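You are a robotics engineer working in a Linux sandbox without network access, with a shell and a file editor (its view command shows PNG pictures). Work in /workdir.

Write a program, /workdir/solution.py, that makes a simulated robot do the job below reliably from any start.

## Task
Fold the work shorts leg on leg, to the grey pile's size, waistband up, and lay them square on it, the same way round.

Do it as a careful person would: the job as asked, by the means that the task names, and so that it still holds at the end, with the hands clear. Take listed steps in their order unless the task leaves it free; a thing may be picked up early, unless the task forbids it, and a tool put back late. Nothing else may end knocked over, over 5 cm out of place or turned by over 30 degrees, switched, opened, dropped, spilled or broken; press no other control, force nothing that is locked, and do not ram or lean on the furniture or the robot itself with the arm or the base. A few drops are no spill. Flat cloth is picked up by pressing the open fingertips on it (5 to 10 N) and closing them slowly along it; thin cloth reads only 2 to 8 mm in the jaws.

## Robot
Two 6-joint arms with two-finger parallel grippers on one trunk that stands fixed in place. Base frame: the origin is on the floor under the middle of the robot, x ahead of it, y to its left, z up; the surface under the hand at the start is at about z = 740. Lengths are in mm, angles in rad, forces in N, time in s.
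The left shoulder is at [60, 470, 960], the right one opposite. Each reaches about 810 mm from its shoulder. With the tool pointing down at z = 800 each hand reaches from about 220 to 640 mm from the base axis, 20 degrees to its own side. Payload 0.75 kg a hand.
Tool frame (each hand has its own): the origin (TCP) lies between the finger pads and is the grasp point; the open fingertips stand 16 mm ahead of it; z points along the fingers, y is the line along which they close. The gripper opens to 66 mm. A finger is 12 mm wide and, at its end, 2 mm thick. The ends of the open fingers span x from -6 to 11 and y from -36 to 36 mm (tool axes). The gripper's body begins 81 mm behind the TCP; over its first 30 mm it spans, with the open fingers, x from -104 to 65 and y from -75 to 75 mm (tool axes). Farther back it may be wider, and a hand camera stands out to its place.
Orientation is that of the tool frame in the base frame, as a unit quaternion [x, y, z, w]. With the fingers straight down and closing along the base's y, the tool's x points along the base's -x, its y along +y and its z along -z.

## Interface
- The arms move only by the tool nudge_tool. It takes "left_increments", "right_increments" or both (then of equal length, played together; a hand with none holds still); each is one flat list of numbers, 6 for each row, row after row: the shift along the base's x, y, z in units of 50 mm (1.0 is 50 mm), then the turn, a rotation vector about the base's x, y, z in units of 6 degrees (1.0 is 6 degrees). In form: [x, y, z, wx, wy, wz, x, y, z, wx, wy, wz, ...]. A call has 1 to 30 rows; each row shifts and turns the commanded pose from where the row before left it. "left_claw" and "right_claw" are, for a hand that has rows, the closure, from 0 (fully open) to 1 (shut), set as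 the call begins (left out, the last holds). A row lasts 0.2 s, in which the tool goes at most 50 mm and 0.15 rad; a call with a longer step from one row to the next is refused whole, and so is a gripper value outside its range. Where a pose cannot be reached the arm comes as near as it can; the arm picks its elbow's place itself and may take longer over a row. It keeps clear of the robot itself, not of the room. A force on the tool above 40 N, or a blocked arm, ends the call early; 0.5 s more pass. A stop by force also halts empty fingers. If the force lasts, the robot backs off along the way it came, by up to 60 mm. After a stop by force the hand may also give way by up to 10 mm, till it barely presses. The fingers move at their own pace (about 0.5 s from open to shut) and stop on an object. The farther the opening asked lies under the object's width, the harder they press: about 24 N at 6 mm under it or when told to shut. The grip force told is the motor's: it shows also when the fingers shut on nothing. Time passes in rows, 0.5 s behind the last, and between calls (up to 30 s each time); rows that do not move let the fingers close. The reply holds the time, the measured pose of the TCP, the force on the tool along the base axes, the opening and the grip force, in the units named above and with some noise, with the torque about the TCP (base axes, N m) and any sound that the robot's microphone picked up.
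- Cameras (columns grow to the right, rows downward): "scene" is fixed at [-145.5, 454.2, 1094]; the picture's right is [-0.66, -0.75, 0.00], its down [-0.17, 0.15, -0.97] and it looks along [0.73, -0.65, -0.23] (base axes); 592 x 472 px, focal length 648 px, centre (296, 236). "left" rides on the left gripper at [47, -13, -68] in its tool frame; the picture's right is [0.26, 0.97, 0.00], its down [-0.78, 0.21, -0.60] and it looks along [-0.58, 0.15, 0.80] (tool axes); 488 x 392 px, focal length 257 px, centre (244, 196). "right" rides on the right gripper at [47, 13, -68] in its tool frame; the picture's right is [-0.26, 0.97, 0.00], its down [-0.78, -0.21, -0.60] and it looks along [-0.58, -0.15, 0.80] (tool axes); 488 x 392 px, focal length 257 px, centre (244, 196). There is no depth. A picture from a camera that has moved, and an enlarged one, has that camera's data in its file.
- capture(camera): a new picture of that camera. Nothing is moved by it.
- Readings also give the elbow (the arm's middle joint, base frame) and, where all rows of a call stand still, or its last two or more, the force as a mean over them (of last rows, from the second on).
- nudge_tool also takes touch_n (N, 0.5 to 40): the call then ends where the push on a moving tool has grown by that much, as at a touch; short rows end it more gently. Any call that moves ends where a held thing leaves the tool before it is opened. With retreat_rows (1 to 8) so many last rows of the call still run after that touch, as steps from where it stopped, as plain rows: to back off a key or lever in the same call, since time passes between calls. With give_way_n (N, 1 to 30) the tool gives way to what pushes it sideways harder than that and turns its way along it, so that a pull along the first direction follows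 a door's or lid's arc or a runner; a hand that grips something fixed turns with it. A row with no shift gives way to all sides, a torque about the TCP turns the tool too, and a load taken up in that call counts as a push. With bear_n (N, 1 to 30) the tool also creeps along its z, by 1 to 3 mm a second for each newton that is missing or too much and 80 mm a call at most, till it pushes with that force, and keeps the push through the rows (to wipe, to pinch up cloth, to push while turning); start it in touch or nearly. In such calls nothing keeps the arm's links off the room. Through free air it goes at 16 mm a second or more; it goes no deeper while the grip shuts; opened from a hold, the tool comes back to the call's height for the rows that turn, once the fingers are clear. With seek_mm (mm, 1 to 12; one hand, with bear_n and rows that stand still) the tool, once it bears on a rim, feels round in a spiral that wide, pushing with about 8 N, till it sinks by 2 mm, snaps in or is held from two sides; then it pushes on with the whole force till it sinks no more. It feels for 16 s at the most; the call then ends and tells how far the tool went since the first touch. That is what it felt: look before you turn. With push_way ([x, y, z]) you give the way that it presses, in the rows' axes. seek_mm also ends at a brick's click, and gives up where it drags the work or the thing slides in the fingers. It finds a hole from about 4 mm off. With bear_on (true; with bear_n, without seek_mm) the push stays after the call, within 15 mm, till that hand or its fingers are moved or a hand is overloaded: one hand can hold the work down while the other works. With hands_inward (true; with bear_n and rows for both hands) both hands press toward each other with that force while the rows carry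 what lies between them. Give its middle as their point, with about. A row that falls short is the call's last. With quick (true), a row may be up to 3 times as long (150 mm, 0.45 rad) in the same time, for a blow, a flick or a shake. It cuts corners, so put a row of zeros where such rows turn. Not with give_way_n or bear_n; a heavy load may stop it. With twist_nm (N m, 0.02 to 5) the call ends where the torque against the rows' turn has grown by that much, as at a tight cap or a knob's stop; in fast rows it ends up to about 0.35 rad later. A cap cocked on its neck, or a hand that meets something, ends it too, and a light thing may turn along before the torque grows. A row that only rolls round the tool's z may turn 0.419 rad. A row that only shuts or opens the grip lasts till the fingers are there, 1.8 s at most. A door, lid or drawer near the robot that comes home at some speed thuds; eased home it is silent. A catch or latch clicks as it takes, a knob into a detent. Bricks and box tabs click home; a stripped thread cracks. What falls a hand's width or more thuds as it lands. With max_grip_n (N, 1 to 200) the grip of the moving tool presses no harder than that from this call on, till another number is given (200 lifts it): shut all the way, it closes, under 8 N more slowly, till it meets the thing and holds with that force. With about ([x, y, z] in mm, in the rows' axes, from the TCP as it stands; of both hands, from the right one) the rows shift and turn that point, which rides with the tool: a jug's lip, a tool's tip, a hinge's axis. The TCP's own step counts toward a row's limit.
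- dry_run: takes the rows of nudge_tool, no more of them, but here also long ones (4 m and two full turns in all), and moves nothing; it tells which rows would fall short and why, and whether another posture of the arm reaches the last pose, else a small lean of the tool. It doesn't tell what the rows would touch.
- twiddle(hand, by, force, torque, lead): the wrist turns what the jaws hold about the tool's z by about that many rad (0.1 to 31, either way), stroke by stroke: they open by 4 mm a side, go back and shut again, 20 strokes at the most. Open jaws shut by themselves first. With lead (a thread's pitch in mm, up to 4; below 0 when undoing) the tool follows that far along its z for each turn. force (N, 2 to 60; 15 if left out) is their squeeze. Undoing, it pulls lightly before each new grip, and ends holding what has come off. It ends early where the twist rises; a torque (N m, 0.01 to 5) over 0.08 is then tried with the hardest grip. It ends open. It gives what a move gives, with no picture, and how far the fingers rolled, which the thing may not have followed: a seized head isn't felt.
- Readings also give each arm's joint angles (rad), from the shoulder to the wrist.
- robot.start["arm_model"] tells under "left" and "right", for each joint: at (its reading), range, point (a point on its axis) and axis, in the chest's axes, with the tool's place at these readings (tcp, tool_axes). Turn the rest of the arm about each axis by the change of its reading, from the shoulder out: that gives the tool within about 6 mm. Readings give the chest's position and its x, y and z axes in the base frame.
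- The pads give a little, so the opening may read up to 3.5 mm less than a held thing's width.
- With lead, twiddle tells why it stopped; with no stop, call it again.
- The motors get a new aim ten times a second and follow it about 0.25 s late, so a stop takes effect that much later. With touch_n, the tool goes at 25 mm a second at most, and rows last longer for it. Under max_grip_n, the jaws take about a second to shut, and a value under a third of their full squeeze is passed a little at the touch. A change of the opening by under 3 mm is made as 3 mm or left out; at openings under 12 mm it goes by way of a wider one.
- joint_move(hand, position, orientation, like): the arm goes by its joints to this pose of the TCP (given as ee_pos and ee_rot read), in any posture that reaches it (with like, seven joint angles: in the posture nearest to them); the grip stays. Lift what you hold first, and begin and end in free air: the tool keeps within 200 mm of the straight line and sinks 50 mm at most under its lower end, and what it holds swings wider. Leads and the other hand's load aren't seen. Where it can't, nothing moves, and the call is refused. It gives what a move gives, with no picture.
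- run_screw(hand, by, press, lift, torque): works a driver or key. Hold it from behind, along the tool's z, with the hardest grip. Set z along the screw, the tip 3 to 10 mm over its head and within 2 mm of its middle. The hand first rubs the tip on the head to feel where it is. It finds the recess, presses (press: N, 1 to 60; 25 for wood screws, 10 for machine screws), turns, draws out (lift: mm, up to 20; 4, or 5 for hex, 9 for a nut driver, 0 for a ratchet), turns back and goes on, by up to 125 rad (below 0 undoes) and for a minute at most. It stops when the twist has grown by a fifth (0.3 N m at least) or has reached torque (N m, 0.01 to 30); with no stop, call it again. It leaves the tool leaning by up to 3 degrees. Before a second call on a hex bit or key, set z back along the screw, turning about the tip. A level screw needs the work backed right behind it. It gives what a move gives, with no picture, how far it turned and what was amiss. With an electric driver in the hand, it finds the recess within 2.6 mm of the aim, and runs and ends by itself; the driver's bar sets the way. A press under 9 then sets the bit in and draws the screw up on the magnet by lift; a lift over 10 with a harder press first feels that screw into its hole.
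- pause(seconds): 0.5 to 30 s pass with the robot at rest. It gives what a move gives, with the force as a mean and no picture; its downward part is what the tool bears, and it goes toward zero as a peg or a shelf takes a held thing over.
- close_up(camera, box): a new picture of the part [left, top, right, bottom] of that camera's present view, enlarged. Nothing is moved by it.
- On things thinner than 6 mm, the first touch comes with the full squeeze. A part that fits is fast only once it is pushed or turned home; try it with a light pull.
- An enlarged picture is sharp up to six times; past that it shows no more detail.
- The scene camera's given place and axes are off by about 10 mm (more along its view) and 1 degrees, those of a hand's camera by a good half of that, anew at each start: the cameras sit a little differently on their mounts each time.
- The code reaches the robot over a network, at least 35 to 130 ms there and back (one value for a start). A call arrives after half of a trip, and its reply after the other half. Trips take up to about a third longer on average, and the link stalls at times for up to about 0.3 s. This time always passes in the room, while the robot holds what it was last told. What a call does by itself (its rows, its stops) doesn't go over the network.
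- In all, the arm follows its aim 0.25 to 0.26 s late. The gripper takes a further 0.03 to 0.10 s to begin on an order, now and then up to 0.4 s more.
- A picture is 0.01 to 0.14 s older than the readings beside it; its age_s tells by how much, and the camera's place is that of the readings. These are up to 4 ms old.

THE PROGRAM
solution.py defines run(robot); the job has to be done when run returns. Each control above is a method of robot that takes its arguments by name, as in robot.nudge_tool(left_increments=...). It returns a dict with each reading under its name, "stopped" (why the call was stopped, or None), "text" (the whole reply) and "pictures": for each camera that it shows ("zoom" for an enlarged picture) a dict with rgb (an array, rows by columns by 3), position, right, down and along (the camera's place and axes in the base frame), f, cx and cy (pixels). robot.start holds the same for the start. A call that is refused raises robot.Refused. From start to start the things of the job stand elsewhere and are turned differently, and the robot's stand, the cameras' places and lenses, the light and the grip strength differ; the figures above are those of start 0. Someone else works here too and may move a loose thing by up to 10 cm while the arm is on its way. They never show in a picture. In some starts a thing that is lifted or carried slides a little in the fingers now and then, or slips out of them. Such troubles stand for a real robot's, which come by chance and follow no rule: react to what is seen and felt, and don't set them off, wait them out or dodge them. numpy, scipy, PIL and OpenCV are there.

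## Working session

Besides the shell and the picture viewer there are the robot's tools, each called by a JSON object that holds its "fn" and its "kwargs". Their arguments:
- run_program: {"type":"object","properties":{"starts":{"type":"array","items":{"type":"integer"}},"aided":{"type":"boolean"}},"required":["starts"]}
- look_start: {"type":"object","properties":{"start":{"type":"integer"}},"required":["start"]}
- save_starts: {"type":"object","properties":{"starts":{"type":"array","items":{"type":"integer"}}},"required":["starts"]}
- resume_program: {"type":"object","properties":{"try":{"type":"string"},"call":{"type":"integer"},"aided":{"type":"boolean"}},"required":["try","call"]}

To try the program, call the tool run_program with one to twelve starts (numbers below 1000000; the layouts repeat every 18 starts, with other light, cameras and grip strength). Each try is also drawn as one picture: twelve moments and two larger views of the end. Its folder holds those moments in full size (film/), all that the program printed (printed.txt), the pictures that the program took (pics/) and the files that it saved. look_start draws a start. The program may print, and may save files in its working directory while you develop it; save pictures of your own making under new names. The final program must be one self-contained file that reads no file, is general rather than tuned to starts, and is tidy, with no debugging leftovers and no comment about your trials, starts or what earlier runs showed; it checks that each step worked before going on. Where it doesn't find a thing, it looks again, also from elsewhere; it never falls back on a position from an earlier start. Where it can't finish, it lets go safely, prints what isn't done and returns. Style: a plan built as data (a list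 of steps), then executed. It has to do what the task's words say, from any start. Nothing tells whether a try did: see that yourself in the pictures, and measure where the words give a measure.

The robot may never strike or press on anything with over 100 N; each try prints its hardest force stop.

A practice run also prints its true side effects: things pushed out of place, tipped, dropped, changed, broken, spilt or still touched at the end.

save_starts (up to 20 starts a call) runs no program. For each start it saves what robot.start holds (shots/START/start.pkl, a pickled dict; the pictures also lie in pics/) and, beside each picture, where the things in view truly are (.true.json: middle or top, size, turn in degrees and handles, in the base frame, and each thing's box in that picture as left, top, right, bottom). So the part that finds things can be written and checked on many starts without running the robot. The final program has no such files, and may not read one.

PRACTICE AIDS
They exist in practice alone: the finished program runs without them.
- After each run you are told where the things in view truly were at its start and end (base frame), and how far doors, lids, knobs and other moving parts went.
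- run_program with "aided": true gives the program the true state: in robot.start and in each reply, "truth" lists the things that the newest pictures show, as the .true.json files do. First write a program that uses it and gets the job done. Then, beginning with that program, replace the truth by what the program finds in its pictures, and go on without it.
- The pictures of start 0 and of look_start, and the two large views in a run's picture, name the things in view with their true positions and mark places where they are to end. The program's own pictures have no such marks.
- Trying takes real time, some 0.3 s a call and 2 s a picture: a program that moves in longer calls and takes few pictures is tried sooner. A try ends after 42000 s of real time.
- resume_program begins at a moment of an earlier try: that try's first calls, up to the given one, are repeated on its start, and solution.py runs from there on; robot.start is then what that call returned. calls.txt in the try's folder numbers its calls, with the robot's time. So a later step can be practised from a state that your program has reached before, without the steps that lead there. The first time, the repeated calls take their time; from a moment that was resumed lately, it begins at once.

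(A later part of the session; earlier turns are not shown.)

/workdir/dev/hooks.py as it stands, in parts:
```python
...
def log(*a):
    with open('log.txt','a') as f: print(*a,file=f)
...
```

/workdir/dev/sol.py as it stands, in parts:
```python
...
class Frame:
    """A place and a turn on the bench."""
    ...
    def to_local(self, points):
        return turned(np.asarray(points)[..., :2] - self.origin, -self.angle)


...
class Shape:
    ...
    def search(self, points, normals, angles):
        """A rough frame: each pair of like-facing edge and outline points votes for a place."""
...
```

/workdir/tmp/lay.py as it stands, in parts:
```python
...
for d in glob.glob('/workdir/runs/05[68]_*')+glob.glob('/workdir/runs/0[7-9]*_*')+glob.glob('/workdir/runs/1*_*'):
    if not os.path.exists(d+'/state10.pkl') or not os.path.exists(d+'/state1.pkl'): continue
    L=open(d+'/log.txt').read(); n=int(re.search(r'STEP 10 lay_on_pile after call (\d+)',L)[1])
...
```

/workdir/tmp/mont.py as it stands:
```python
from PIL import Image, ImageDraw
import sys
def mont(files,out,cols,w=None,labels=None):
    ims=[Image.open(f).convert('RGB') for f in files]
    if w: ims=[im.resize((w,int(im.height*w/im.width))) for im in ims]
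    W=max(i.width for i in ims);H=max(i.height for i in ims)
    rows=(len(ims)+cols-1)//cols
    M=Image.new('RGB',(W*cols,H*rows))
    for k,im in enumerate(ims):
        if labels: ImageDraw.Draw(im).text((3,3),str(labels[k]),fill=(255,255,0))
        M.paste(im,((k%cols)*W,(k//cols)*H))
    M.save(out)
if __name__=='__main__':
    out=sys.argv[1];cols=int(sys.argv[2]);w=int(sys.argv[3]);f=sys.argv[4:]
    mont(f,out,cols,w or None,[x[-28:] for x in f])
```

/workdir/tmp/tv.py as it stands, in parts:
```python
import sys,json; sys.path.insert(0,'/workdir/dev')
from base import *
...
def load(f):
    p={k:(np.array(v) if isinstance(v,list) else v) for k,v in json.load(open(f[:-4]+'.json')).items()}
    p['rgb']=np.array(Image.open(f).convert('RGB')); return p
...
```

{"fn": "run_program", "kwargs": {"starts": [330,331,332,333,334,335,336,337,338,339,341,346], "aided": true}}

```text
start 330: the program ran to its end; ended at 376 s after 223 calls; force stops 0; side effects: none; picture: runs/082_start330/film.png
truly, at the start (base frame, mm): work shorts middle [423.0, 100.0, 743.0], its own corners (two of the hem, then the upper outer ends) [[185.0, -217.0, 746.0], [185.0, 417.0, 746.0], [665.0, 298.0, 747.0], [664.0, -95.0, 750.0]], the middle of its top edge [665.0, 100.0, 743.0], 100% lying open; scrap tray middle [280.0, -320.0, 756.0], turned -90.0 degrees
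truly, at the end (base frame, mm): work shorts middle [346.0, 635.0, 782.0], its own corners (two of the hem, then the upper outer ends) [[423.0, 465.0, 774.0], [456.0, 496.0, 781.0], [490.0, 589.0, 773.0], [494.0, 584.0, 799.0]], the middle of its top edge [480.0, 779.0, 785.0], 31% lying open; ratchet cover middle [305.0, -473.0, 780.0], turned -90.0 degrees; worn gear middle [305.0, -460.0, 782.0], turned -90.0 degrees; worn pawl middle [305.0, -492.0, 778.0], turned -90.0 degrees; scrap tray middle [280.0, -320.0, 756.0], turned -90.0 degrees; folded shorts middle [362.0, 602.0, 764.0], turned -86.0 degrees; new gear middle [500.0, -430.0, 765.0], turned -70.0 degrees; new pawl middle [469.0, -519.0, 761.0], turned -55.0 degrees; leaflet middle [715.0, -530.0, 873.0], turned -91.0 degrees

start 331: the program ran to its end; ended at 337 s after 210 calls; force stops 0; side effects: none; picture: runs/082_start331/film.png
truly, at the start (base frame, mm): work shorts middle [473.0, -50.0, 743.0], its own corners (two of the hem, then the upper outer ends) [[235.0, -367.0, 746.0], [235.0, 267.0, 746.0], [715.0, 148.0, 747.0], [714.0, -245.0, 750.0]], the middle of its top edge [715.0, -50.0, 743.0], 100% lying open; folded shorts middle [415.0, 436.0, 764.0], turned -84.0 degrees; scrap tray middle [330.0, -470.0, 756.0], turned -90.0 degrees; folded shorts middle [408.0, 441.0, 748.0], turned -86.0 degrees
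truly, at the end (base frame, mm): work shorts middle [428.0, 476.0, 783.0], its own corners (two of the hem, then the upper outer ends) [[527.0, 323.0, 773.0], [555.0, 369.0, 782.0], [581.0, 444.0, 768.0], [583.0, 445.0, 789.0]], the middle of its top edge [543.0, 627.0, 782.0], 30% lying open; folded shorts middle [437.0, 446.0, 764.0], turned -78.0 degrees; scrap tray middle [330.0, -470.0, 756.0], turned -90.0 degrees; folded shorts middle [431.0, 443.0, 748.0], turned -79.0 degrees; worn gear middle [355.0, -610.0, 782.0], turned -90.0 degrees; ratchet cover middle [355.0, -623.0, 780.0], turned -90.0 degrees; worn pawl middle [355.0, -642.0, 778.0], turned -90.0 degrees; new gear middle [550.0, -580.0, 765.0], turned -70.0 degrees

start 332: the program ran to its end; ended at 338 s after 208 calls; force stops 0; side effects: none; picture: runs/082_start332/film.png
truly, at the start (base frame, mm): work shorts middle [423.0, 0.0, 743.0], its own corners (two of the hem, then the upper outer ends) [[185.0, -317.0, 746.0], [185.0, 317.0, 746.0], [665.0, 198.0, 747.0], [664.0, -195.0, 750.0]], the middle of its top edge [665.0, 0.0, 743.0], 100% lying open; scrap tray middle [280.0, -420.0, 756.0], turned -90.0 degrees; folded shorts middle [341.0, 487.0, 764.0], turned -87.0 degrees; new gear middle [500.0, -530.0, 765.0], turned -70.0 degrees
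truly, at the end (base frame, mm): work shorts middle [349.0, 511.0, 783.0], its own corners (two of the hem, then the upper outer ends) [[465.0, 381.0, 774.0], [471.0, 384.0, 790.0], [517.0, 500.0, 774.0], [516.0, 504.0, 791.0]], the middle of its top edge [453.0, 687.0, 781.0], 30% lying open; folded shorts middle [371.0, 486.0, 764.0], turned -71.0 degrees; folded shorts middle [366.0, 481.0, 748.0], turned -71.0 degrees; scrap tray middle [280.0, -420.0, 756.0], turned -90.0 degrees; worn gear middle [305.0, -560.0, 782.0], turned -90.0 degrees; ratchet cover middle [305.0, -573.0, 780.0], turned -90.0 degrees; worn pawl middle [305.0, -592.0, 778.0], turned -90.0 degrees; new gear middle [500.0, -530.0, 765.0], turned -70.0 degrees

start 333: the program ran to its end; ended at 329 s after 200 calls; force stops 0; side effects: none; picture: runs/082_start333/film.png
truly, at the start (base frame, mm): work shorts middle [473.0, -50.0, 743.0], its own corners (two of the hem, then the upper outer ends) [[235.0, -367.0, 746.0], [235.0, 267.0, 746.0], [715.0, 148.0, 747.0], [714.0, -245.0, 750.0]], the middle of its top edge [715.0, -50.0, 743.0], 100% lying open; scrap tray middle [330.0, -470.0, 756.0], turned -90.0 degrees
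truly, at the end (base frame, mm): work shorts middle [362.0, 486.0, 782.0], its own corners (two of the hem, then the upper outer ends) [[467.0, 338.0, 774.0], [481.0, 357.0, 785.0], [521.0, 472.0, 771.0], [518.0, 450.0, 783.0]], the middle of its top edge [476.0, 640.0, 793.0], 31% lying open; folded shorts middle [379.0, 457.0, 764.0], turned -75.0 degrees; scrap tray middle [330.0, -470.0, 756.0], turned -90.0 degrees; worn gear middle [355.0, -610.0, 782.0], turned -90.0 degrees; ratchet cover middle [355.0, -623.0, 780.0], turned -90.0 degrees; worn pawl middle [355.0, -642.0, 778.0], turned -90.0 degrees; new gear middle [550.0, -580.0, 765.0], turned -70.0 degrees

start 334: the program ran to its end; ended at 342 s after 210 calls; force stops 1, the hardest at 40 N; side effects: none; picture: runs/082_start334/film.png
truly, at the start (base frame, mm): work shorts middle [423.0, 0.0, 743.0], its own corners (two of the hem, then the upper outer ends) [[185.0, -317.0, 746.0], [185.0, 317.0, 746.0], [665.0, 198.0, 747.0], [664.0, -195.0, 750.0]], the middle of its top edge [665.0, 0.0, 743.0], 100% lying open; scrap tray middle [280.0, -420.0, 756.0], turned -90.0 degrees; folded shorts middle [370.0, 494.0, 764.0], turned -94.0 degrees; folded shorts middle [364.0, 500.0, 748.0], turned -97.0 degrees; new gear middle [500.0, -530.0, 765.0], turned -70.0 degrees
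truly, at the end (base frame, mm): work shorts middle [355.0, 532.0, 782.0], its own corners (two of the hem, then the upper outer ends) [[450.0, 372.0, 778.0], [466.0, 409.0, 787.0], [511.0, 499.0, 772.0], [516.0, 491.0, 789.0]], the middle of its top edge [484.0, 681.0, 794.0], 31% lying open; folded shorts middle [369.0, 500.0, 764.0], turned -81.0 degrees; folded shorts middle [366.0, 499.0, 748.0], turned -81.0 degrees; scrap tray middle [280.0, -420.0, 756.0], turned -90.0 degrees; worn gear middle [305.0, -560.0, 782.0], turned -90.0 degrees; ratchet cover middle [305.0, -573.0, 780.0], turned -90.0 degrees; worn pawl middle [305.0, -592.0, 778.0], turned -90.0 degrees; new gear middle [500.0, -530.0, 765.0], turned -70.0 degrees

start 335: the program ran to its end; ended at 318 s after 201 calls; force stops 0; side effects: none; picture: runs/082_start335/film.png
truly, at the start (base frame, mm): work shorts middle [423.0, 0.0, 743.0], its own corners (two of the hem, then the upper outer ends) [[185.0, -317.0, 746.0], [185.0, 317.0, 746.0], [665.0, 198.0, 747.0], [664.0, -195.0, 750.0]], the middle of its top edge [665.0, 0.0, 743.0], 100% lying open; scrap tray middle [280.0, -420.0, 756.0], turned -90.0 degrees; folded shorts middle [357.0, 505.0, 764.0], turned -90.0 degrees; folded shorts middle [351.0, 511.0, 748.0], turned -92.0 degrees; new gear middle [500.0, -530.0, 765.0], turned -70.0 degrees
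truly, at the end (base frame, mm): work shorts middle [351.0, 517.0, 783.0], its own corners (two of the hem, then the upper outer ends) [[442.0, 358.0, 773.0], [463.0, 387.0, 786.0], [505.0, 505.0, 773.0], [512.0, 482.0, 784.0]], the middle of its top edge [471.0, 670.0, 799.0], 31% lying open; folded shorts middle [370.0, 503.0, 764.0], turned -76.0 degrees; folded shorts middle [366.0, 498.0, 748.0], turned -76.0 degrees; scrap tray middle [280.0, -420.0, 756.0], turned -90.0 degrees; worn gear middle [305.0, -560.0, 782.0], turned -90.0 degrees; ratchet cover middle [305.0, -573.0, 780.0], turned -90.0 degrees; worn pawl middle [305.0, -592.0, 778.0], turned -90.0 degrees; new gear middle [500.0, -530.0, 765.0], turned -70.0 degrees

start 336: the program ran to its end; ended at 166 s after 114 calls; force stops 0; side effects: none; picture: runs/082_start336/film.png
truly, at the start (base frame, mm): work shorts middle [423.0, -50.0, 743.0], its own corners (two of the hem, then the upper outer ends) [[185.0, -367.0, 746.0], [185.0, 267.0, 746.0], [665.0, 148.0, 747.0], [664.0, -245.0, 750.0]], the middle of its top edge [665.0, -50.0, 743.0], 100% lying open; scrap tray middle [280.0, -470.0, 756.0], turned -90.0 degrees; folded shorts middle [374.0, 437.0, 764.0], turned -93.0 degrees; folded shorts middle [368.0, 443.0, 748.0], turned -96.0 degrees
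truly, at the end (base frame, mm): work shorts middle [489.0, 61.0, 748.0], its own corners (two of the hem, then the upper outer ends) [[587.0, -140.0, 742.0], [408.0, -225.0, 743.0], [642.0, 190.0, 741.0], [684.0, 222.0, 749.0]], the middle of its top edge [518.0, 316.0, 753.0], 56% lying open; folded shorts middle [374.0, 437.0, 764.0], turned -93.0 degrees; folded shorts middle [368.0, 443.0, 748.0], turned -96.0 degrees; scrap tray middle [280.0, -470.0, 756.0], turned -90.0 degrees; worn gear middle [305.0, -610.0, 782.0], turned -90.0 degrees; ratchet cover middle [305.0, -623.0, 780.0], turned -90.0 degrees; worn pawl middle [305.0, -642.0, 778.0], turned -90.0 degrees; new pawl middle [469.0, -669.0, 761.0], turned -55.0 degrees
FAIL make room for the pile there is no room for the pile beside the shorts

start 337: the program ran to its end; ended at 321 s after 202 calls; force stops 0; side effects: none; picture: runs/082_start337/film.png
truly, at the start (base frame, mm): work shorts middle [423.0, 0.0, 743.0], its own corners (two of the hem, then the upper outer ends) [[185.0, -317.0, 746.0], [185.0, 317.0, 746.0], [665.0, 198.0, 747.0], [664.0, -195.0, 750.0]], the middle of its top edge [665.0, 0.0, 743.0], 100% lying open; folded shorts middle [336.0, 491.0, 764.0], turned -88.0 degrees; scrap tray middle [280.0, -420.0, 756.0], turned -90.0 degrees; folded shorts middle [329.0, 496.0, 748.0], turned -91.0 degrees
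truly, at the end (base frame, mm): work shorts middle [341.0, 511.0, 782.0], its own corners (two of the hem, then the upper outer ends) [[459.0, 371.0, 773.0], [465.0, 393.0, 792.0], [490.0, 488.0, 773.0], [499.0, 481.0, 792.0]], the middle of its top edge [453.0, 670.0, 789.0], 30% lying open; folded shorts middle [356.0, 487.0, 764.0], turned -77.0 degrees; folded shorts middle [352.0, 482.0, 748.0], turned -77.0 degrees; scrap tray middle [280.0, -420.0, 756.0], turned -90.0 degrees; worn gear middle [305.0, -560.0, 782.0], turned -90.0 degrees; ratchet cover middle [305.0, -573.0, 780.0], turned -90.0 degrees; worn pawl middle [305.0, -592.0, 778.0], turned -90.0 degrees; new gear middle [500.0, -530.0, 765.0], turned -70.0 degrees

start 338: the program ran to its end; ended at 332 s after 205 calls; force stops 0; side effects: none; picture: runs/082_start338/film.png
truly, at the start (base frame, mm): work shorts middle [473.0, -50.0, 743.0], its own corners (two of the hem, then the upper outer ends) [[235.0, -367.0, 746.0], [235.0, 267.0, 746.0], [715.0, 148.0, 747.0], [714.0, -245.0, 750.0]], the middle of its top edge [715.0, -50.0, 743.0], 100% lying open; scrap tray middle [330.0, -470.0, 756.0], turned -90.0 degrees; folded shorts middle [398.0, 431.0, 764.0], turned -86.0 degrees; folded shorts middle [392.0, 436.0, 748.0], turned -88.0 degrees
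truly, at the end (base frame, mm): work shorts middle [392.0, 472.0, 783.0], its own corners (two of the hem, then the upper outer ends) [[505.0, 348.0, 774.0], [524.0, 354.0, 784.0], [554.0, 451.0, 773.0], [556.0, 453.0, 791.0]], the middle of its top edge [501.0, 639.0, 776.0], 30% lying open; folded shorts middle [411.0, 439.0, 764.0], turned -75.0 degrees; scrap tray middle [330.0, -470.0, 756.0], turned -90.0 degrees; folded shorts middle [406.0, 438.0, 748.0], turned -75.0 degrees; worn gear middle [355.0, -610.0, 782.0], turned -90.0 degrees; ratchet cover middle [355.0, -623.0, 780.0], turned -90.0 degrees; worn pawl middle [355.0, -642.0, 778.0], turned -90.0 degrees; new gear middle [550.0, -580.0, 765.0], turned -70.0 degrees

start 339: the program ran to its end; ended at 311 s after 203 calls; force stops 0; side effects: none; picture: runs/082_start339/film.png
truly, at the start (base frame, mm): work shorts middle [423.0, 0.0, 743.0], its own corners (two of the hem, then the upper outer ends) [[185.0, -317.0, 746.0], [185.0, 317.0, 746.0], [665.0, 198.0, 747.0], [664.0, -195.0, 750.0]], the middle of its top edge [665.0, 0.0, 743.0], 100% lying open; scrap tray middle [280.0, -420.0, 756.0], turned -90.0 degrees; folded shorts middle [427.0, 501.0, 764.0], turned -84.0 degrees; folded shorts middle [421.0, 506.0, 748.0], turned -87.0 degrees
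truly, at the end (base frame, mm): work shorts middle [418.0, 517.0, 782.0], its own corners (two of the hem, then the upper outer ends) [[545.0, 379.0, 771.0], [565.0, 433.0, 780.0], [571.0, 525.0, 771.0], [576.0, 498.0, 780.0]], the middle of its top edge [509.0, 678.0, 795.0], 31% lying open; folded shorts middle [435.0, 492.0, 764.0], turned -70.0 degrees; scrap tray middle [280.0, -420.0, 756.0], turned -90.0 degrees; folded shorts middle [430.0, 489.0, 748.0], turned -71.0 degrees; worn gear middle [305.0, -560.0, 782.0], turned -90.0 degrees; ratchet cover middle [305.0, -573.0, 780.0], turned -90.0 degrees; worn pawl middle [305.0, -592.0, 778.0], turned -90.0 degrees; new gear middle [500.0, -530.0, 765.0], turned -70.0 degrees; new pawl middle [469.0, -619.0, 761.0], turned -55.0 degrees

start 341: the program ran to its end; ended at 331 s after 203 calls; force stops 0; side effects: none; picture: runs/082_start341/film.png
truly, at the start (base frame, mm): work shorts middle [473.0, 50.0, 743.0], its own corners (two of the hem, then the upper outer ends) [[235.0, -267.0, 746.0], [235.0, 367.0, 746.0], [715.0, 248.0, 747.0], [714.0, -145.0, 750.0]], the middle of its top edge [715.0, 50.0, 743.0], 100% lying open; scrap tray middle [330.0, -370.0, 756.0], turned -90.0 degrees; folded shorts middle [422.0, 536.0, 764.0], turned -89.0 degrees; folded shorts middle [416.0, 541.0, 748.0], turned -91.0 degrees
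truly, at the end (base frame, mm): work shorts middle [417.0, 570.0, 781.0], its own corners (two of the hem, then the upper outer ends) [[527.0, 417.0, 774.0], [552.0, 454.0, 781.0], [572.0, 553.0, 774.0], [578.0, 547.0, 789.0]], the middle of its top edge [525.0, 735.0, 791.0], 31% lying open; worn gear middle [355.0, -510.0, 782.0], turned -90.0 degrees; ratchet cover middle [355.0, -523.0, 780.0], turned -90.0 degrees; scrap tray middle [330.0, -370.0, 756.0], turned -90.0 degrees; worn pawl middle [355.0, -542.0, 778.0], turned -90.0 degrees; folded shorts middle [433.0, 547.0, 764.0], turned -74.0 degrees; folded shorts middle [429.0, 545.0, 748.0], turned -74.0 degrees; new gear middle [550.0, -480.0, 765.0], turned -70.0 degrees; new pawl middle [519.0, -569.0, 761.0], turned -55.0 degrees

start 346: the program ran to its end; ended at 339 s after 213 calls; force stops 0; side effects: none; picture: runs/082_start346/film.png
truly, at the start (base frame, mm): work shorts middle [473.0, 50.0, 743.0], its own corners (two of the hem, then the upper outer ends) [[235.0, -267.0, 746.0], [235.0, 367.0, 746.0], [715.0, 248.0, 747.0], [714.0, -145.0, 750.0]], the middle of its top edge [715.0, 50.0, 743.0], 100% lying open; scrap tray middle [330.0, -370.0, 756.0], turned -90.0 degrees; folded shorts middle [501.0, 531.0, 764.0], turned -90.0 degrees; folded shorts middle [495.0, 536.0, 748.0], turned -92.0 degrees
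truly, at the end (base frame, mm): work shorts middle [483.0, 572.0, 783.0], its own corners (two of the hem, then the upper outer ends) [[568.0, 416.0, 774.0], [588.0, 434.0, 782.0], [640.0, 555.0, 770.0], [647.0, 548.0, 793.0]], the middle of its top edge [602.0, 739.0, 783.0], 30% lying open; worn gear middle [355.0, -510.0, 782.0], turned -90.0 degrees; ratchet cover middle [355.0, -523.0, 780.0], turned -90.0 degrees; scrap tray middle [330.0, -370.0, 756.0], turned -90.0 degrees; worn pawl middle [355.0, -542.0, 778.0], turned -90.0 degrees; folded shorts middle [500.0, 538.0, 764.0], turned -81.0 degrees; folded shorts middle [493.0, 537.0, 748.0], turned -80.0 degrees; new gear middle [550.0, -480.0, 765.0], turned -70.0 degrees; new pawl middle [519.0, -569.0, 761.0], turned -55.0 degrees
```

```bash
cd /workdir && cp dev/sol.py solution.py; python3 tmp/fin.py runs/082_* | cut -c1-200; grep -v "^#\|settled\|lowered\| fit " runs/082_start336/log.txt | cut -c1-230 | sed -n 4,80p
```

```text
082_start330 x -143 130 y -141 168 size 273 309 top 807 pile moved [[27.0, -8.0, 2.0], [30.0, -14.0, 4.0]] rear 212 [] [] 
082_start331 x -131 143 y -139 155 size 274 294 top 805 pile moved [[22.0, 10.0, 6.0], [23.0, 2.0, 7.0]] rear 268 [] [] 
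082_start332 x -135 143 y -130 163 size 278 293 top 815 pile moved [[30.0, -1.0, 16.0], [32.0, -12.0, 18.0]] rear 188 ['y-'] [] 
082_start333 x -136 141 y -138 164 size 277 301 top 808 pile moved [[-2.0, 4.0, 13.0], [-2.0, -4.0, 15.0]] rear 204 [] [] 
082_start334 x -134 144 y -139 161 size 278 300 top 807 pile moved [[-1.0, 6.0, 13.0], [2.0, -1.0, 16.0]] rear 207 [] [] 
082_start335 x -135 141 y -158 152 size 275 311 top 818 pile moved [[13.0, -2.0, 14.0], [15.0, -13.0, 16.0]] rear 197 [] [] 
runs/082_start336 incomplete ['FAIL there is no room for the pile beside the shorts']
082_start337 x -131 138 y -136 156 size 269 293 top 803 pile moved [[20.0, -4.0, 11.0], [23.0, -14.0, 14.0]] rear 185 [] [] 
082_start338 x -129 144 y -112 170 size 273 282 top 814 pile moved [[13.0, 8.0, 11.0], [14.0, 2.0, 13.0]] rear 236 ['y-', 'wid'] [] 
082_start339 x -132 139 y -144 159 size 271 303 top 806 pile moved [[8.0, -9.0, 14.0], [9.0, -17.0, 16.0]] rear 250 [] [] 
082_start341 x -136 140 y -151 155 size 277 306 top 804 pile moved [[11.0, 11.0, 15.0], [13.0, 4.0, 17.0]] rear 256 [] [] 
082_start346 x -141 147 y -131 183 size 288 314 top 818 pile moved [[-1.0, 7.0, 9.0], [-2.0, 1.0, 12.0]] rear 338 ['y-', 'y+'] [] 
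STEP 1 find_pile after call 22
   LOCATED grey (379,436,-4.4) guess (401,438,0.0)
   TRUTH  [[185, -367, 746], [185, 267, 746], [665, 148, 747], [664, -245, 750]] neck [665.0, -50.0, 743.0] top 757.0 open 1.0 piles [(374.0, 437.0, -3.0), (368.0, 443.0, -6.0)]
   BERTH (379,436,-4.4) (389,134,8.0)
STEP 2 close_legs after call 26
   SIGHT close_legs True 594 0.49 0.49
   CYC slid left 85 -71 -67
STEP 3 pinch_hem after call 33
   EDGE (1, 1, (15, 115), 260) 241.32101018606375
   CYC left edge 241.3 w 66.1 [[2, -317], [-41, 235]]
   PICKED [4.5]
   CYC slid left 165 30 29
   EDGE (1, 1, (15, 115), 260) 221.90286445907003
   CYC left edge 221.9 w 4.5 [[-14, -286], [-57, 201]]
STEP 4 lift_hem after call 58
   TRUTH the hem [[148, -288, 746], [227, 1, 757], [464, 162, 746], [530, -221, 746]] neck [509.0, -32.0, 742.0] top 1029.0 open 0.54 piles [(374.0, 437.0, -3.0), (368.0, 443.0, -6.0)]
STEP 5 pinch_waistband after call 61
   NECK (508,-20,8.5)
   TRUTH  [[148, -288, 746], [220, -12, 760], [464, 162, 746], [530, -221, 746]] neck [509.0, -32.0, 742.0] top 1030.0 open 0.55 piles [(374.0, 437.0, -3.0), (368.0, 443.0, -6.0)]
   PICKED [5.0]
   TRUTH the hem [[148, -288, 746], [242, -21, 742], [491, 123, 746], [538, -199, 748]] neck [510.0, -40.0, 803.0] top 1010.0 open 0.53 piles [(374.0, 437.0, -3.0), (368.0, 443.0, -6.0)]
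STEP 6 lay_leg_on_leg after call 83
   TRUTH the shorts [[602, -156, 742], [528, -264, 797], [679, 137, 821], [731, 166, 810]] neck [720.0, 157.0, 999.0] top 1065.0 open 0.15 piles [(374.0, 437.0, -3.0), (368.0, 443.0, -6.0)]
   PROBE hang     waist [-9, 27, -165] [40, -6, -176] neck [27, 0, 12] hem [92, -35, -304] [-36, -17, -249] span 403 w 4.8 4.5
   LOCATED green (194,-19,45.4) guess (172,-12,42.0)
   TRUTH  [[587, -140, 742], [408, -225, 743], [642, 190, 741], [684, 222, 749]] neck [518.0, 316.0, 753.0] top 781.0 open 0.56 piles [(374.0, 437.0, -3.0), (368.0, 443.0, -6.0)]
   HALVED (194,-19,45.4) [[190, -365], [4, -297], [463, -172], [516, -180]] neck [466.   4.] top 781.0
STEP 7 make_room after call 102
   PLACE (276,-134,29.0) 570
   SIGHT make_room False 341 0.09 0.04
   LOCATED green (276,-105,60.5) guess (276,-134,29.0)
   TRUTH  [[587, -140, 742], [408, -225, 743], [642, 190, 741], [684, 222, 749]] neck [518.0, 316.0, 753.0] top 781.0 open 0.56 piles [(374.0, 437.0, -3.0), (368.0, 443.0, -6.0)]
FAIL there is no room for the pile beside the shorts
   TRUTH END [[587, -140, 742], [408, -225, 743], [642, 190, 741], [684, 222, 749]] neck [518.0, 316.0, 753.0] top 781.0 open 0.56 piles [(374.0, 437.0, -3.0), (368.0, 443.0, -6.0)]
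   INPILE END corners [[69, -659], [321, -198], [142, -112], [-134, -487]] own [[243, -565], [69, -659], [281, -233], [321, -198]] neck [150, -113] top 781.0
HOME (379,436,-4.4) (379,436,-4.4)
```

View /workdir/tmp/m1.png

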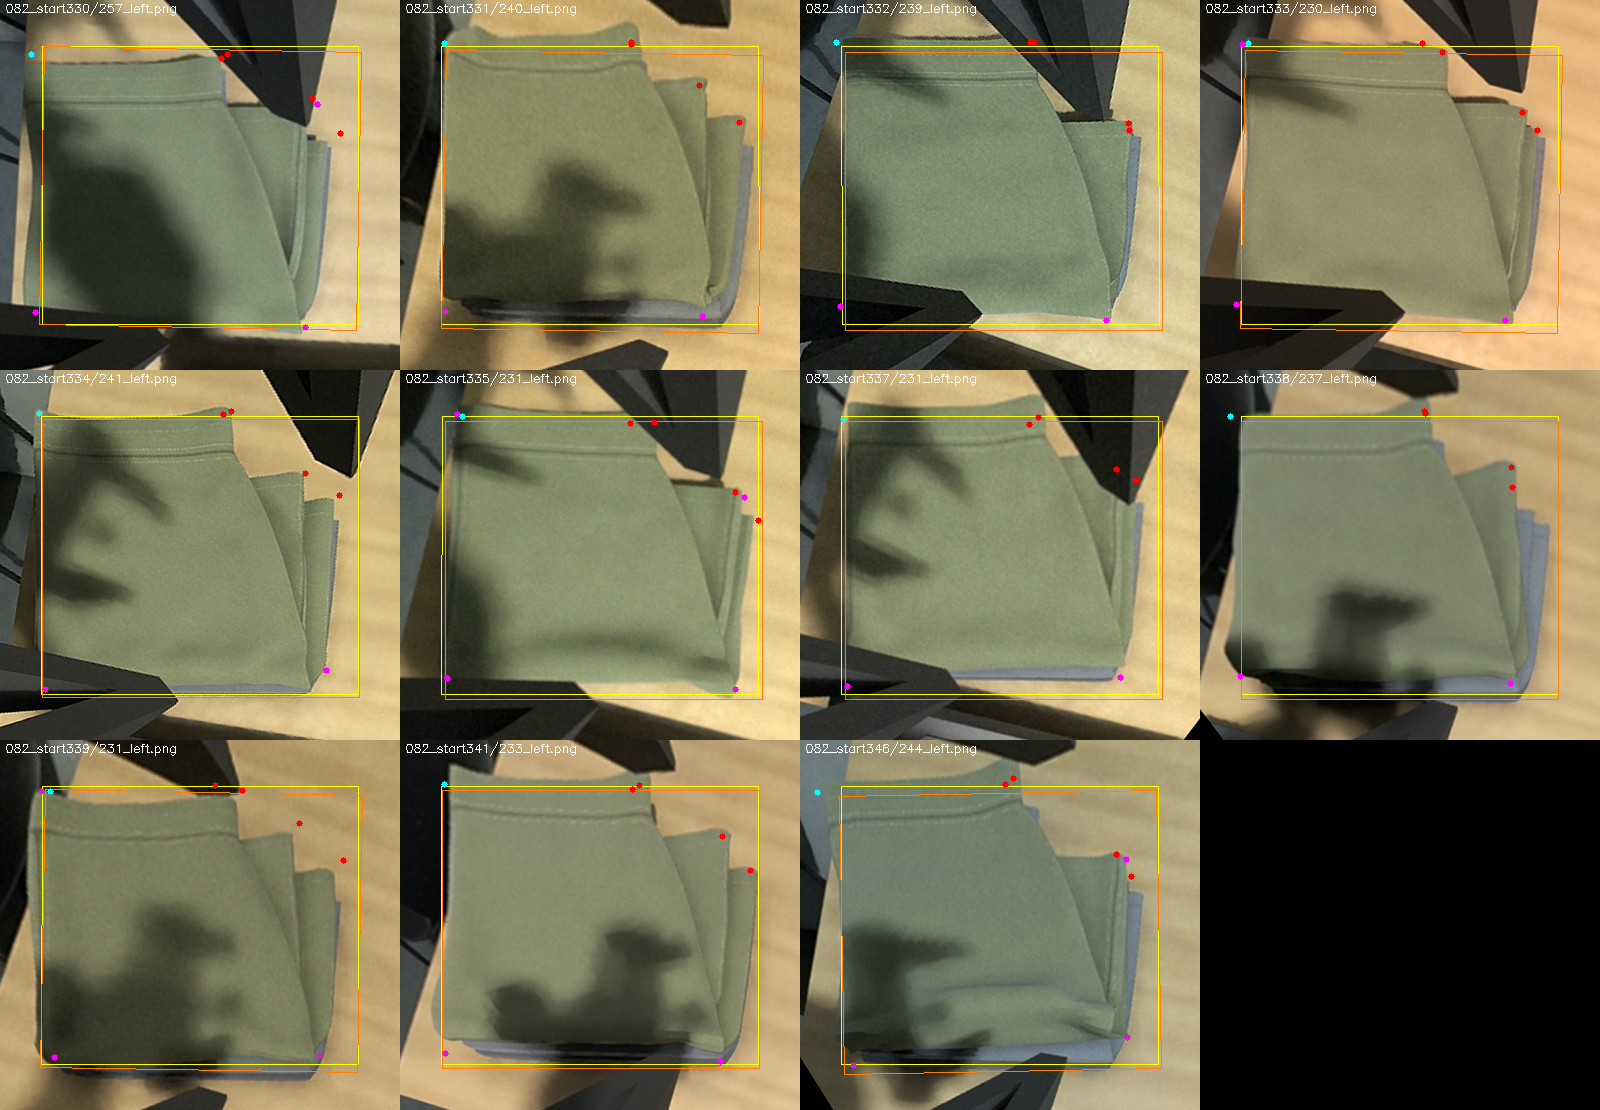

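```bash
cd /workdir && cat > tmp/pred.py <<'E'
import sys,re,ast,pickle,glob; sys.path.insert(0,'/workdir/dev')
from sol import *
for d in sys.argv[1:]:
    try: st=pickle.load(open(d+'/state10.pkl','rb'))[2]
    except Exception: continue
    L=open(d+'/log.txt').read(); S=L[L.index('STEP 9'):L.index('STEP 10')].split('UNPINCH')[-1]
    m=re.search(r'TRUTH  (\[\[.*\]\]) neck (\[.*?\])',S); own=np.array(ast.literal_eval(m[1])); neck=np.array(ast.literal_eval(m[2]))
    F=Frame(*st['fold'][1:]); r=lambda a:np.rint(a).astype(int).tolist()
    m=re.search(r'INPILE END corners (\[\[.*?\]\]) own (\[\[.*\]\]) neck (\[.*?\]) top (\S+)',L); c,o,n=[np.array(ast.literal_eval(m[i])) for i in(1,2,3)]
    g=re.search(r'bear_n=18,max_grip_n=19 l \[(.*?)\].*? r \[(.*?)\]',S) or re.search(r'max_grip_n=19.*? l \[(.*?)\].*? r \[(.*?)\]',S)
    gl,gr=[F.to_local(np.array(g[i].split(),float)) for i in(1,2)]
    h=F.to_local(own[:2]); w=F.to_local(own[2:]); nk=F.to_local(neck)
    fc=c[c[:,0]<-60]; fc=fc[np.argsort(-fc[:,1])]
    print(d[5:8],d[-3:],'grips',r(gl),r(gr),'| hem',r(h),'d',r(o[:2]-h*[-1,1]-[-139,148]),'| neck',r(nk),'d',r(n-nk-[-139,148]),'| w d',r((o[2:]-w).mean(0)-[-139,148]),'fold',r(fc),m[4][:3])
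E
python3 tmp/pred.py runs/082_* runs/072_*
```

```text
082 330 grips [9, -52] [13, -223] | hem [[-223, -281], [-223, -277]] d [[-33, -9], [3, 17]] | neck [258, -10] d [9, 30] | w d [27, 27] fold [[-130, 162], [-143, -106]] 808
082 331 grips [7, -51] [14, -235] | hem [[-190, -293], [-214, -268]] d [[11, 6], [25, 21]] | neck [261, 6] d [16, 3] | w d [24, 5] fold [[-129, 152], [-132, -102]] 806
082 332 grips [6, -54] [9, -221] | hem [[-212, -276], [-208, -277]] d [[-20, -4], [-10, -2]] | neck [263, 9] d [20, 4] | w d [21, 3] fold [[-122, 159], [-137, -107]] 815
082 333 grips [11, -54] [8, -224] | hem [[-206, -288], [-201, -274]] d [[-14, 2], [9, 2]] | neck [269, 1] d [9, 2] | w d [10, 3] fold [[-122, 162], [-138, -106]] 808
082 334 grips [5, -55] [8, -224] | hem [[-205, -289], [-203, -272]] d [[-8, -1], [15, 18]] | neck [274, -4] d [7, 14] | w d [15, 19] fold [[-134, 154], [-134, -110]] 808
082 335 grips [7, -53] [10, -233] | hem [[-209, -291], [-210, -273]] d [[-36, -20], [-11, -12]] | neck [261, -6] d [14, -5] | w d [17, -7] fold [[-125, 151], [-136, -136]] 819
082 337 grips [7, -50] [11, -230] | hem [[-206, -280], [-208, -276]] d [[4, -6], [13, 10]] | neck [258, 8] d [19, -2] | w d [17, -7] fold [[-129, 154], [-125, -119]] 803
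082 338 grips [9, -55] [11, -234] | hem [[-203, -285], [-206, -276]] d [[0, 23], [17, 15]] | neck [272, 7] d [5, 13] | w d [15, 12] fold [[-122, 160], [-132, -110]] 814
082 339 grips [6, -49] [8, -225] | hem [[-211, -301], [-217, -284]] d [[-9, 10], [23, 37]] | neck [264, -21] d [8, 22] | w d [25, 27] fold [[-133, 146], [-133, -117]] 806
082 341 grips [7, -53] [15, -231] | hem [[-207, -293], [-202, -279]] d [[-14, -7], [25, 9]] | neck [266, 5] d [13, 2] | w d [11, 1] fold [[-130, 153], [-138, -120]] 805
082 346 grips [8, -52] [13, -229] | hem [[-207, -281], [-204, -274]] d [[-20, 2], [5, 10]] | neck [264, 5] d [7, 29] | w d [26, 19] fold [[-141, 147], [-114, -126]] 818
072 246 grips [4, -51] [10, -225] | hem [[-203, -293], [-223, -252]] d [[-37, -10], [7, -26]] | neck [257, -4] d [9, 8] | w d [14, 7] fold [[-123, 149], [-125, -125]] 821
072 247 grips [4, -53] [9, -233] | hem [[-215, -298], [-210, -280]] d [[10, 10], [45, 37]] | neck [255, -2] d [15, 11] | w d [24, 13] fold [[-112, 158], [-119, -118]] 812
072 248 grips [4, -53] [8, -222] | hem [[-208, -285], [-201, -272]] d [[-33, -25], [0, -15]] | neck [268, 4] d [13, -10] | w d [12, -13] fold [[-120, 162], [-147, -109]] 805
072 249 grips [13, -52] [8, -233] | hem [[-208, -297], [-219, -270]] d [[-19, -15], [11, 5]] | neck [259, -5] d [25, 10] | w d [28, 11] fold [[-115, 156], [-121, -131]] 806
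072 250 grips [2, -53] [13, -230] | hem [[-201, -279], [-193, -278]] d [[-34, -18], [14, 3]] | neck [267, 2] d [14, -14] | w d [-2, -19] fold [[-118, 165], [-126, -129]] 820
072 251 grips [3, -54] [11, -231] | hem [[-204, -288], [-211, -283]] d [[-41, -25], [24, -17]] | neck [259, 5] d [20, -2] | w d [20, 4] fold [[-101, 155], [-132, -135]] 822
072 252 grips [6, -53] [8, -224] | hem [[-221, -286], [-222, -267]] d [[-45, -11], [-6, -6]] | neck [255, -9] d [26, -5] | w d [23, -8] fold [[-120, 155], [-129, -121]] 813
072 254 grips [5, -54] [13, -226] | hem [[-207, -292], [-211, -282]] d [[-14, -13], [34, 15]] | neck [263, 3] d [17, -7] | w d [19, -2] fold [[-116, 154], [-114, -130]] 810
072 257 grips [6, -49] [9, -224] | hem [[-217, -302], [-203, -297]] d [[-14, -8], [16, 16]] | neck [261, -10] d [8, 21] | w d [22, 24] fold [[-126, 150], [-134, -120]] 808
072 258 grips [6, -51] [13, -240] | hem [[-234, -294], [-235, -294]] d [[-56, -20], [-20, -5]] | neck [243, -15] d [24, 2] | w d [20, 1] fold [[-122, 147], [-132, -139]] 817
072 292 grips [7, -51] [11, -226] | hem [[-214, -287], [-207, -279]] d [[-2, -4], [29, 16]] | neck [261, 3] d [24, -3] | w d [23, -3] fold [[-121, 152], [-127, -122]] 809
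072 310 grips [3, -49] [10, -228] | hem [[-211, -289], [-216, -276]] d [[-2, -6], [32, 23]] | neck [260, 1] d [21, 3] | w d [29, 6] fold [[-125, 148], [-127, -120]] 807
```

```bash
cd /workdir && ls runs/082_start336/pics/*.png | xargs -n1 basename | tr '\n' ' '; python3 tmp/mont.py tmp/m2.png 3 480 $(ls runs/082_start336/pics/*.png | tail -9); grep -h "PROBE hang" runs/082_*/log.txt runs/072_*/log.txt | cut -c1-150;  grep -h "TRUTH the hem" runs/082_*/log.txt | cut -c1-60 | paste - -
```

```text
000_left.png 000_right.png 000_scene.png 003_right.png 006_right.png 008_right.png 011_right.png 013_right.png 017_left.png 019_left.png 022_left.png 024_left.png 027_left.png 029_left.png 032_left.png 034_left.png 043_left.png 072_left.png 076_scene.png 078_left.png 080_left.png 082_left.png 085_left.png 101_scene.png 109_scene.png 110_left.png 121_right.png 123_right.png 125_right.png 127_right.png 130_right.png 132_right.png 136_scene.png    PROBE hang     waist [-13, 17, -167] [-14, -57, -166] neck [17, -2, 18] hem [-97, -2, -242] [-75, 42, -250] span 402 w 5.0 3.4
   PROBE hang     waist [-12, 20, -179] [0, -46, -156] neck [34, 5, 5] hem [-49, -38, -252] [-82, -5, -233] span 401 w 4.8 3.6
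   PROBE hang     waist [-9, 9, -179] [-6, -25, -169] neck [28, 7, 14] hem [-65, -33, -245] [-79, -4, -246] span 399 w 5.1 6.6
   PROBE hang     waist [-6, 13, -176] [-8, -31, -183] neck [33, 0, 0] hem [-75, 10, -243] [-34, 64, -249] span 406 w 4.6 5.7
   PROBE hang     waist [-8, -1, -183] [-11, -41, -172] neck [31, -8, 10] hem [-71, -21, -242] [-50, 20, -251] span 400 w 5.1 5.5
   PROBE hang     waist [-9, 33, -173] [-10, -39, -180] neck [30, 1, 0] hem [-89, -17, -241] [-82, 38, -243] span 399 w 4.5 3.5
   PROBE hang     waist [-9, 27, -165] [40, -6, -176] neck [27, 0, 12] hem [92, -35, -304] [-36, -17, -249] span 403 w 4.8 4.5
   PROBE hang     waist [-7, 32, -174] [-7, -41, -175] neck [32, 4, 4] hem [-67, -32, -248] [-88, 17, -240] span 400 w 5.0 3.8
   PROBE hang     waist [-4, 0, -177] [-3, -33, -169] neck [34, 3, 14] hem [-53, -41, -246] [-74, -13, -245] span 399 w 4.9 5.6
   PROBE hang     waist [-12, 12, -173] [-5, -40, -180] neck [27, -10, 3] hem [-72, 16, -256] [-56, 43, -250] span 403 w 5.0 3.5
   PROBE hang     waist [-7, 2, -178] [-8, -33, -170] neck [34, 4, 14] hem [-77, -13, -235] [-61, 16, -249] span 402 w 5.1 3.5
   PROBE hang     waist [-10, 41, -166] [-7, -36, -170] neck [30, 6, 14] hem [-80, -1, -244] [-74, 46, -242] span 406 w 4.8 3.3
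   PROBE hang     waist [-8, 12, -182] [5, -35, -162] neck [28, 0, 1] hem [-50, -42, -261] [-83, -5, -241] span 406 w 5.0 3.4
   PROBE hang     waist [-5, 8, -178] [-7, -20, -191] neck [32, 0, -2] hem [-71, 26, -250] [-35, 51, -255] span 402 w 4.8 3.6
   PROBE hang     waist [0, 11, -167] [-11, -42, -175] neck [30, -1, 10] hem [-72, -37, -241] [-78, 2, -243] span 402 w 4.6 5.6
   PROBE hang     waist [-12, 10, -173] [-6, -60, -168] neck [32, -12, 13] hem [-83, -49, -240] [-68, 26, -235] span 400 w 4.8 5.0
   PROBE hang     waist [1, 24, -166] [-4, -43, -177] neck [33, -9, 9] hem [-55, -44, -245] [-76, 17, -238] span 402 w 4.4 3.6
   PROBE hang     waist [-4, 27, -174] [3, -37, -169] neck [33, 9, 5] hem [-74, -39, -247] [-89, -6, -240] span 400 w 4.9 3.4
   PROBE hang     waist [-12, 23, -171] [-12, -40, -177] neck [22, -1, 5] hem [-83, -28, -246] [-97, 23, -241] span 401 w 4.6 3.4
   PROBE hang     waist [-3, 2, -182] [0, -32, -172] neck [37, 2, 8] hem [-70, -20, -247] [-79, 7, -241] span 403 w 4.8 5.5
   PROBE hang     waist [-3, 10, -167] [-7, -36, -174] neck [33, -6, 13] hem [-59, 18, -250] [-35, 21, -259] span 400 w 5.0 3.6
   PROBE hang     waist [-19, 4, -177] [-16, -31, -171] neck [17, -2, 16] hem [-87, -16, -246] [-96, 13, -246] span 401 w 5.4 6.1
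   PROBE hang     waist [-11, 8, -179] [-10, -29, -171] neck [31, 3, 13] hem [-62, 21, -246] [-36, 30, -256] span 402 w 5.0 6.3
   PROBE hang     waist [-8, 9, -176] [-6, -47, -169] neck [33, 4, 9] hem [-80, -9, -237] [-52, 36, -248] span 399 w 4.8 3.6
   TRUTH the hem [[120, 5, 745], [123, 99, 754], [544, 284, 	   TRUTH the hem [[122, 8, 747], [130, 103, 755], [576, 242,
   TRUTH the hem [[203, 33, 762], [175, 24, 780], [505, 158,	   TRUTH the hem [[219, 22, 752], [176, 26, 775], [509, 122,
   TRUTH the hem [[175, 69, 748], [151, -7, 741], [546, 193,	   TRUTH the hem [[185, 74, 748], [163, -11, 742], [550, 156
   TRUTH the hem [[186, 83, 768], [205, 96, 768], [508, 146,	   TRUTH the hem [[216, 70, 755], [234, 81, 755], [521, 102,
   TRUTH the hem [[136, 15, 750], [164, 24, 747], [529, 192,	   TRUTH the hem [[138, 23, 742], [177, 9, 747], [545, 159, 
   TRUTH the hem [[154, 15, 750], [142, 42, 747], [532, 185,	   TRUTH the hem [[161, 18, 748], [145, 42, 750], [554, 144,
   TRUTH the hem [[148, -288, 746], [227, 1, 757], [464, 162	   TRUTH the hem [[148, -288, 746], [242, -21, 742], [491, 1
   TRUTH the hem [[166, 20, 747], [144, 33, 748], [526, 185,	   TRUTH the hem [[173, 22, 745], [147, 33, 744], [552, 141,
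   TRUTH the hem [[207, 39, 764], [200, -36, 770], [531, 147	   TRUTH the hem [[232, 48, 752], [225, -28, 755], [533, 110
   TRUTH the hem [[153, 12, 744], [153, 28, 742], [531, 185,	   TRUTH the hem [[162, 15, 746], [161, 24, 743], [552, 149,
   TRUTH the hem [[136, -8, 716], [167, 35, 691], [533, 231,	   TRUTH the hem [[135, -4, 720], [159, 43, 694], [551, 202,
   TRUTH the hem [[157, 3, 696], [156, 55, 696], [544, 231, 	   TRUTH the hem [[154, 0, 698], [146, 63, 705], [572, 189, 
```

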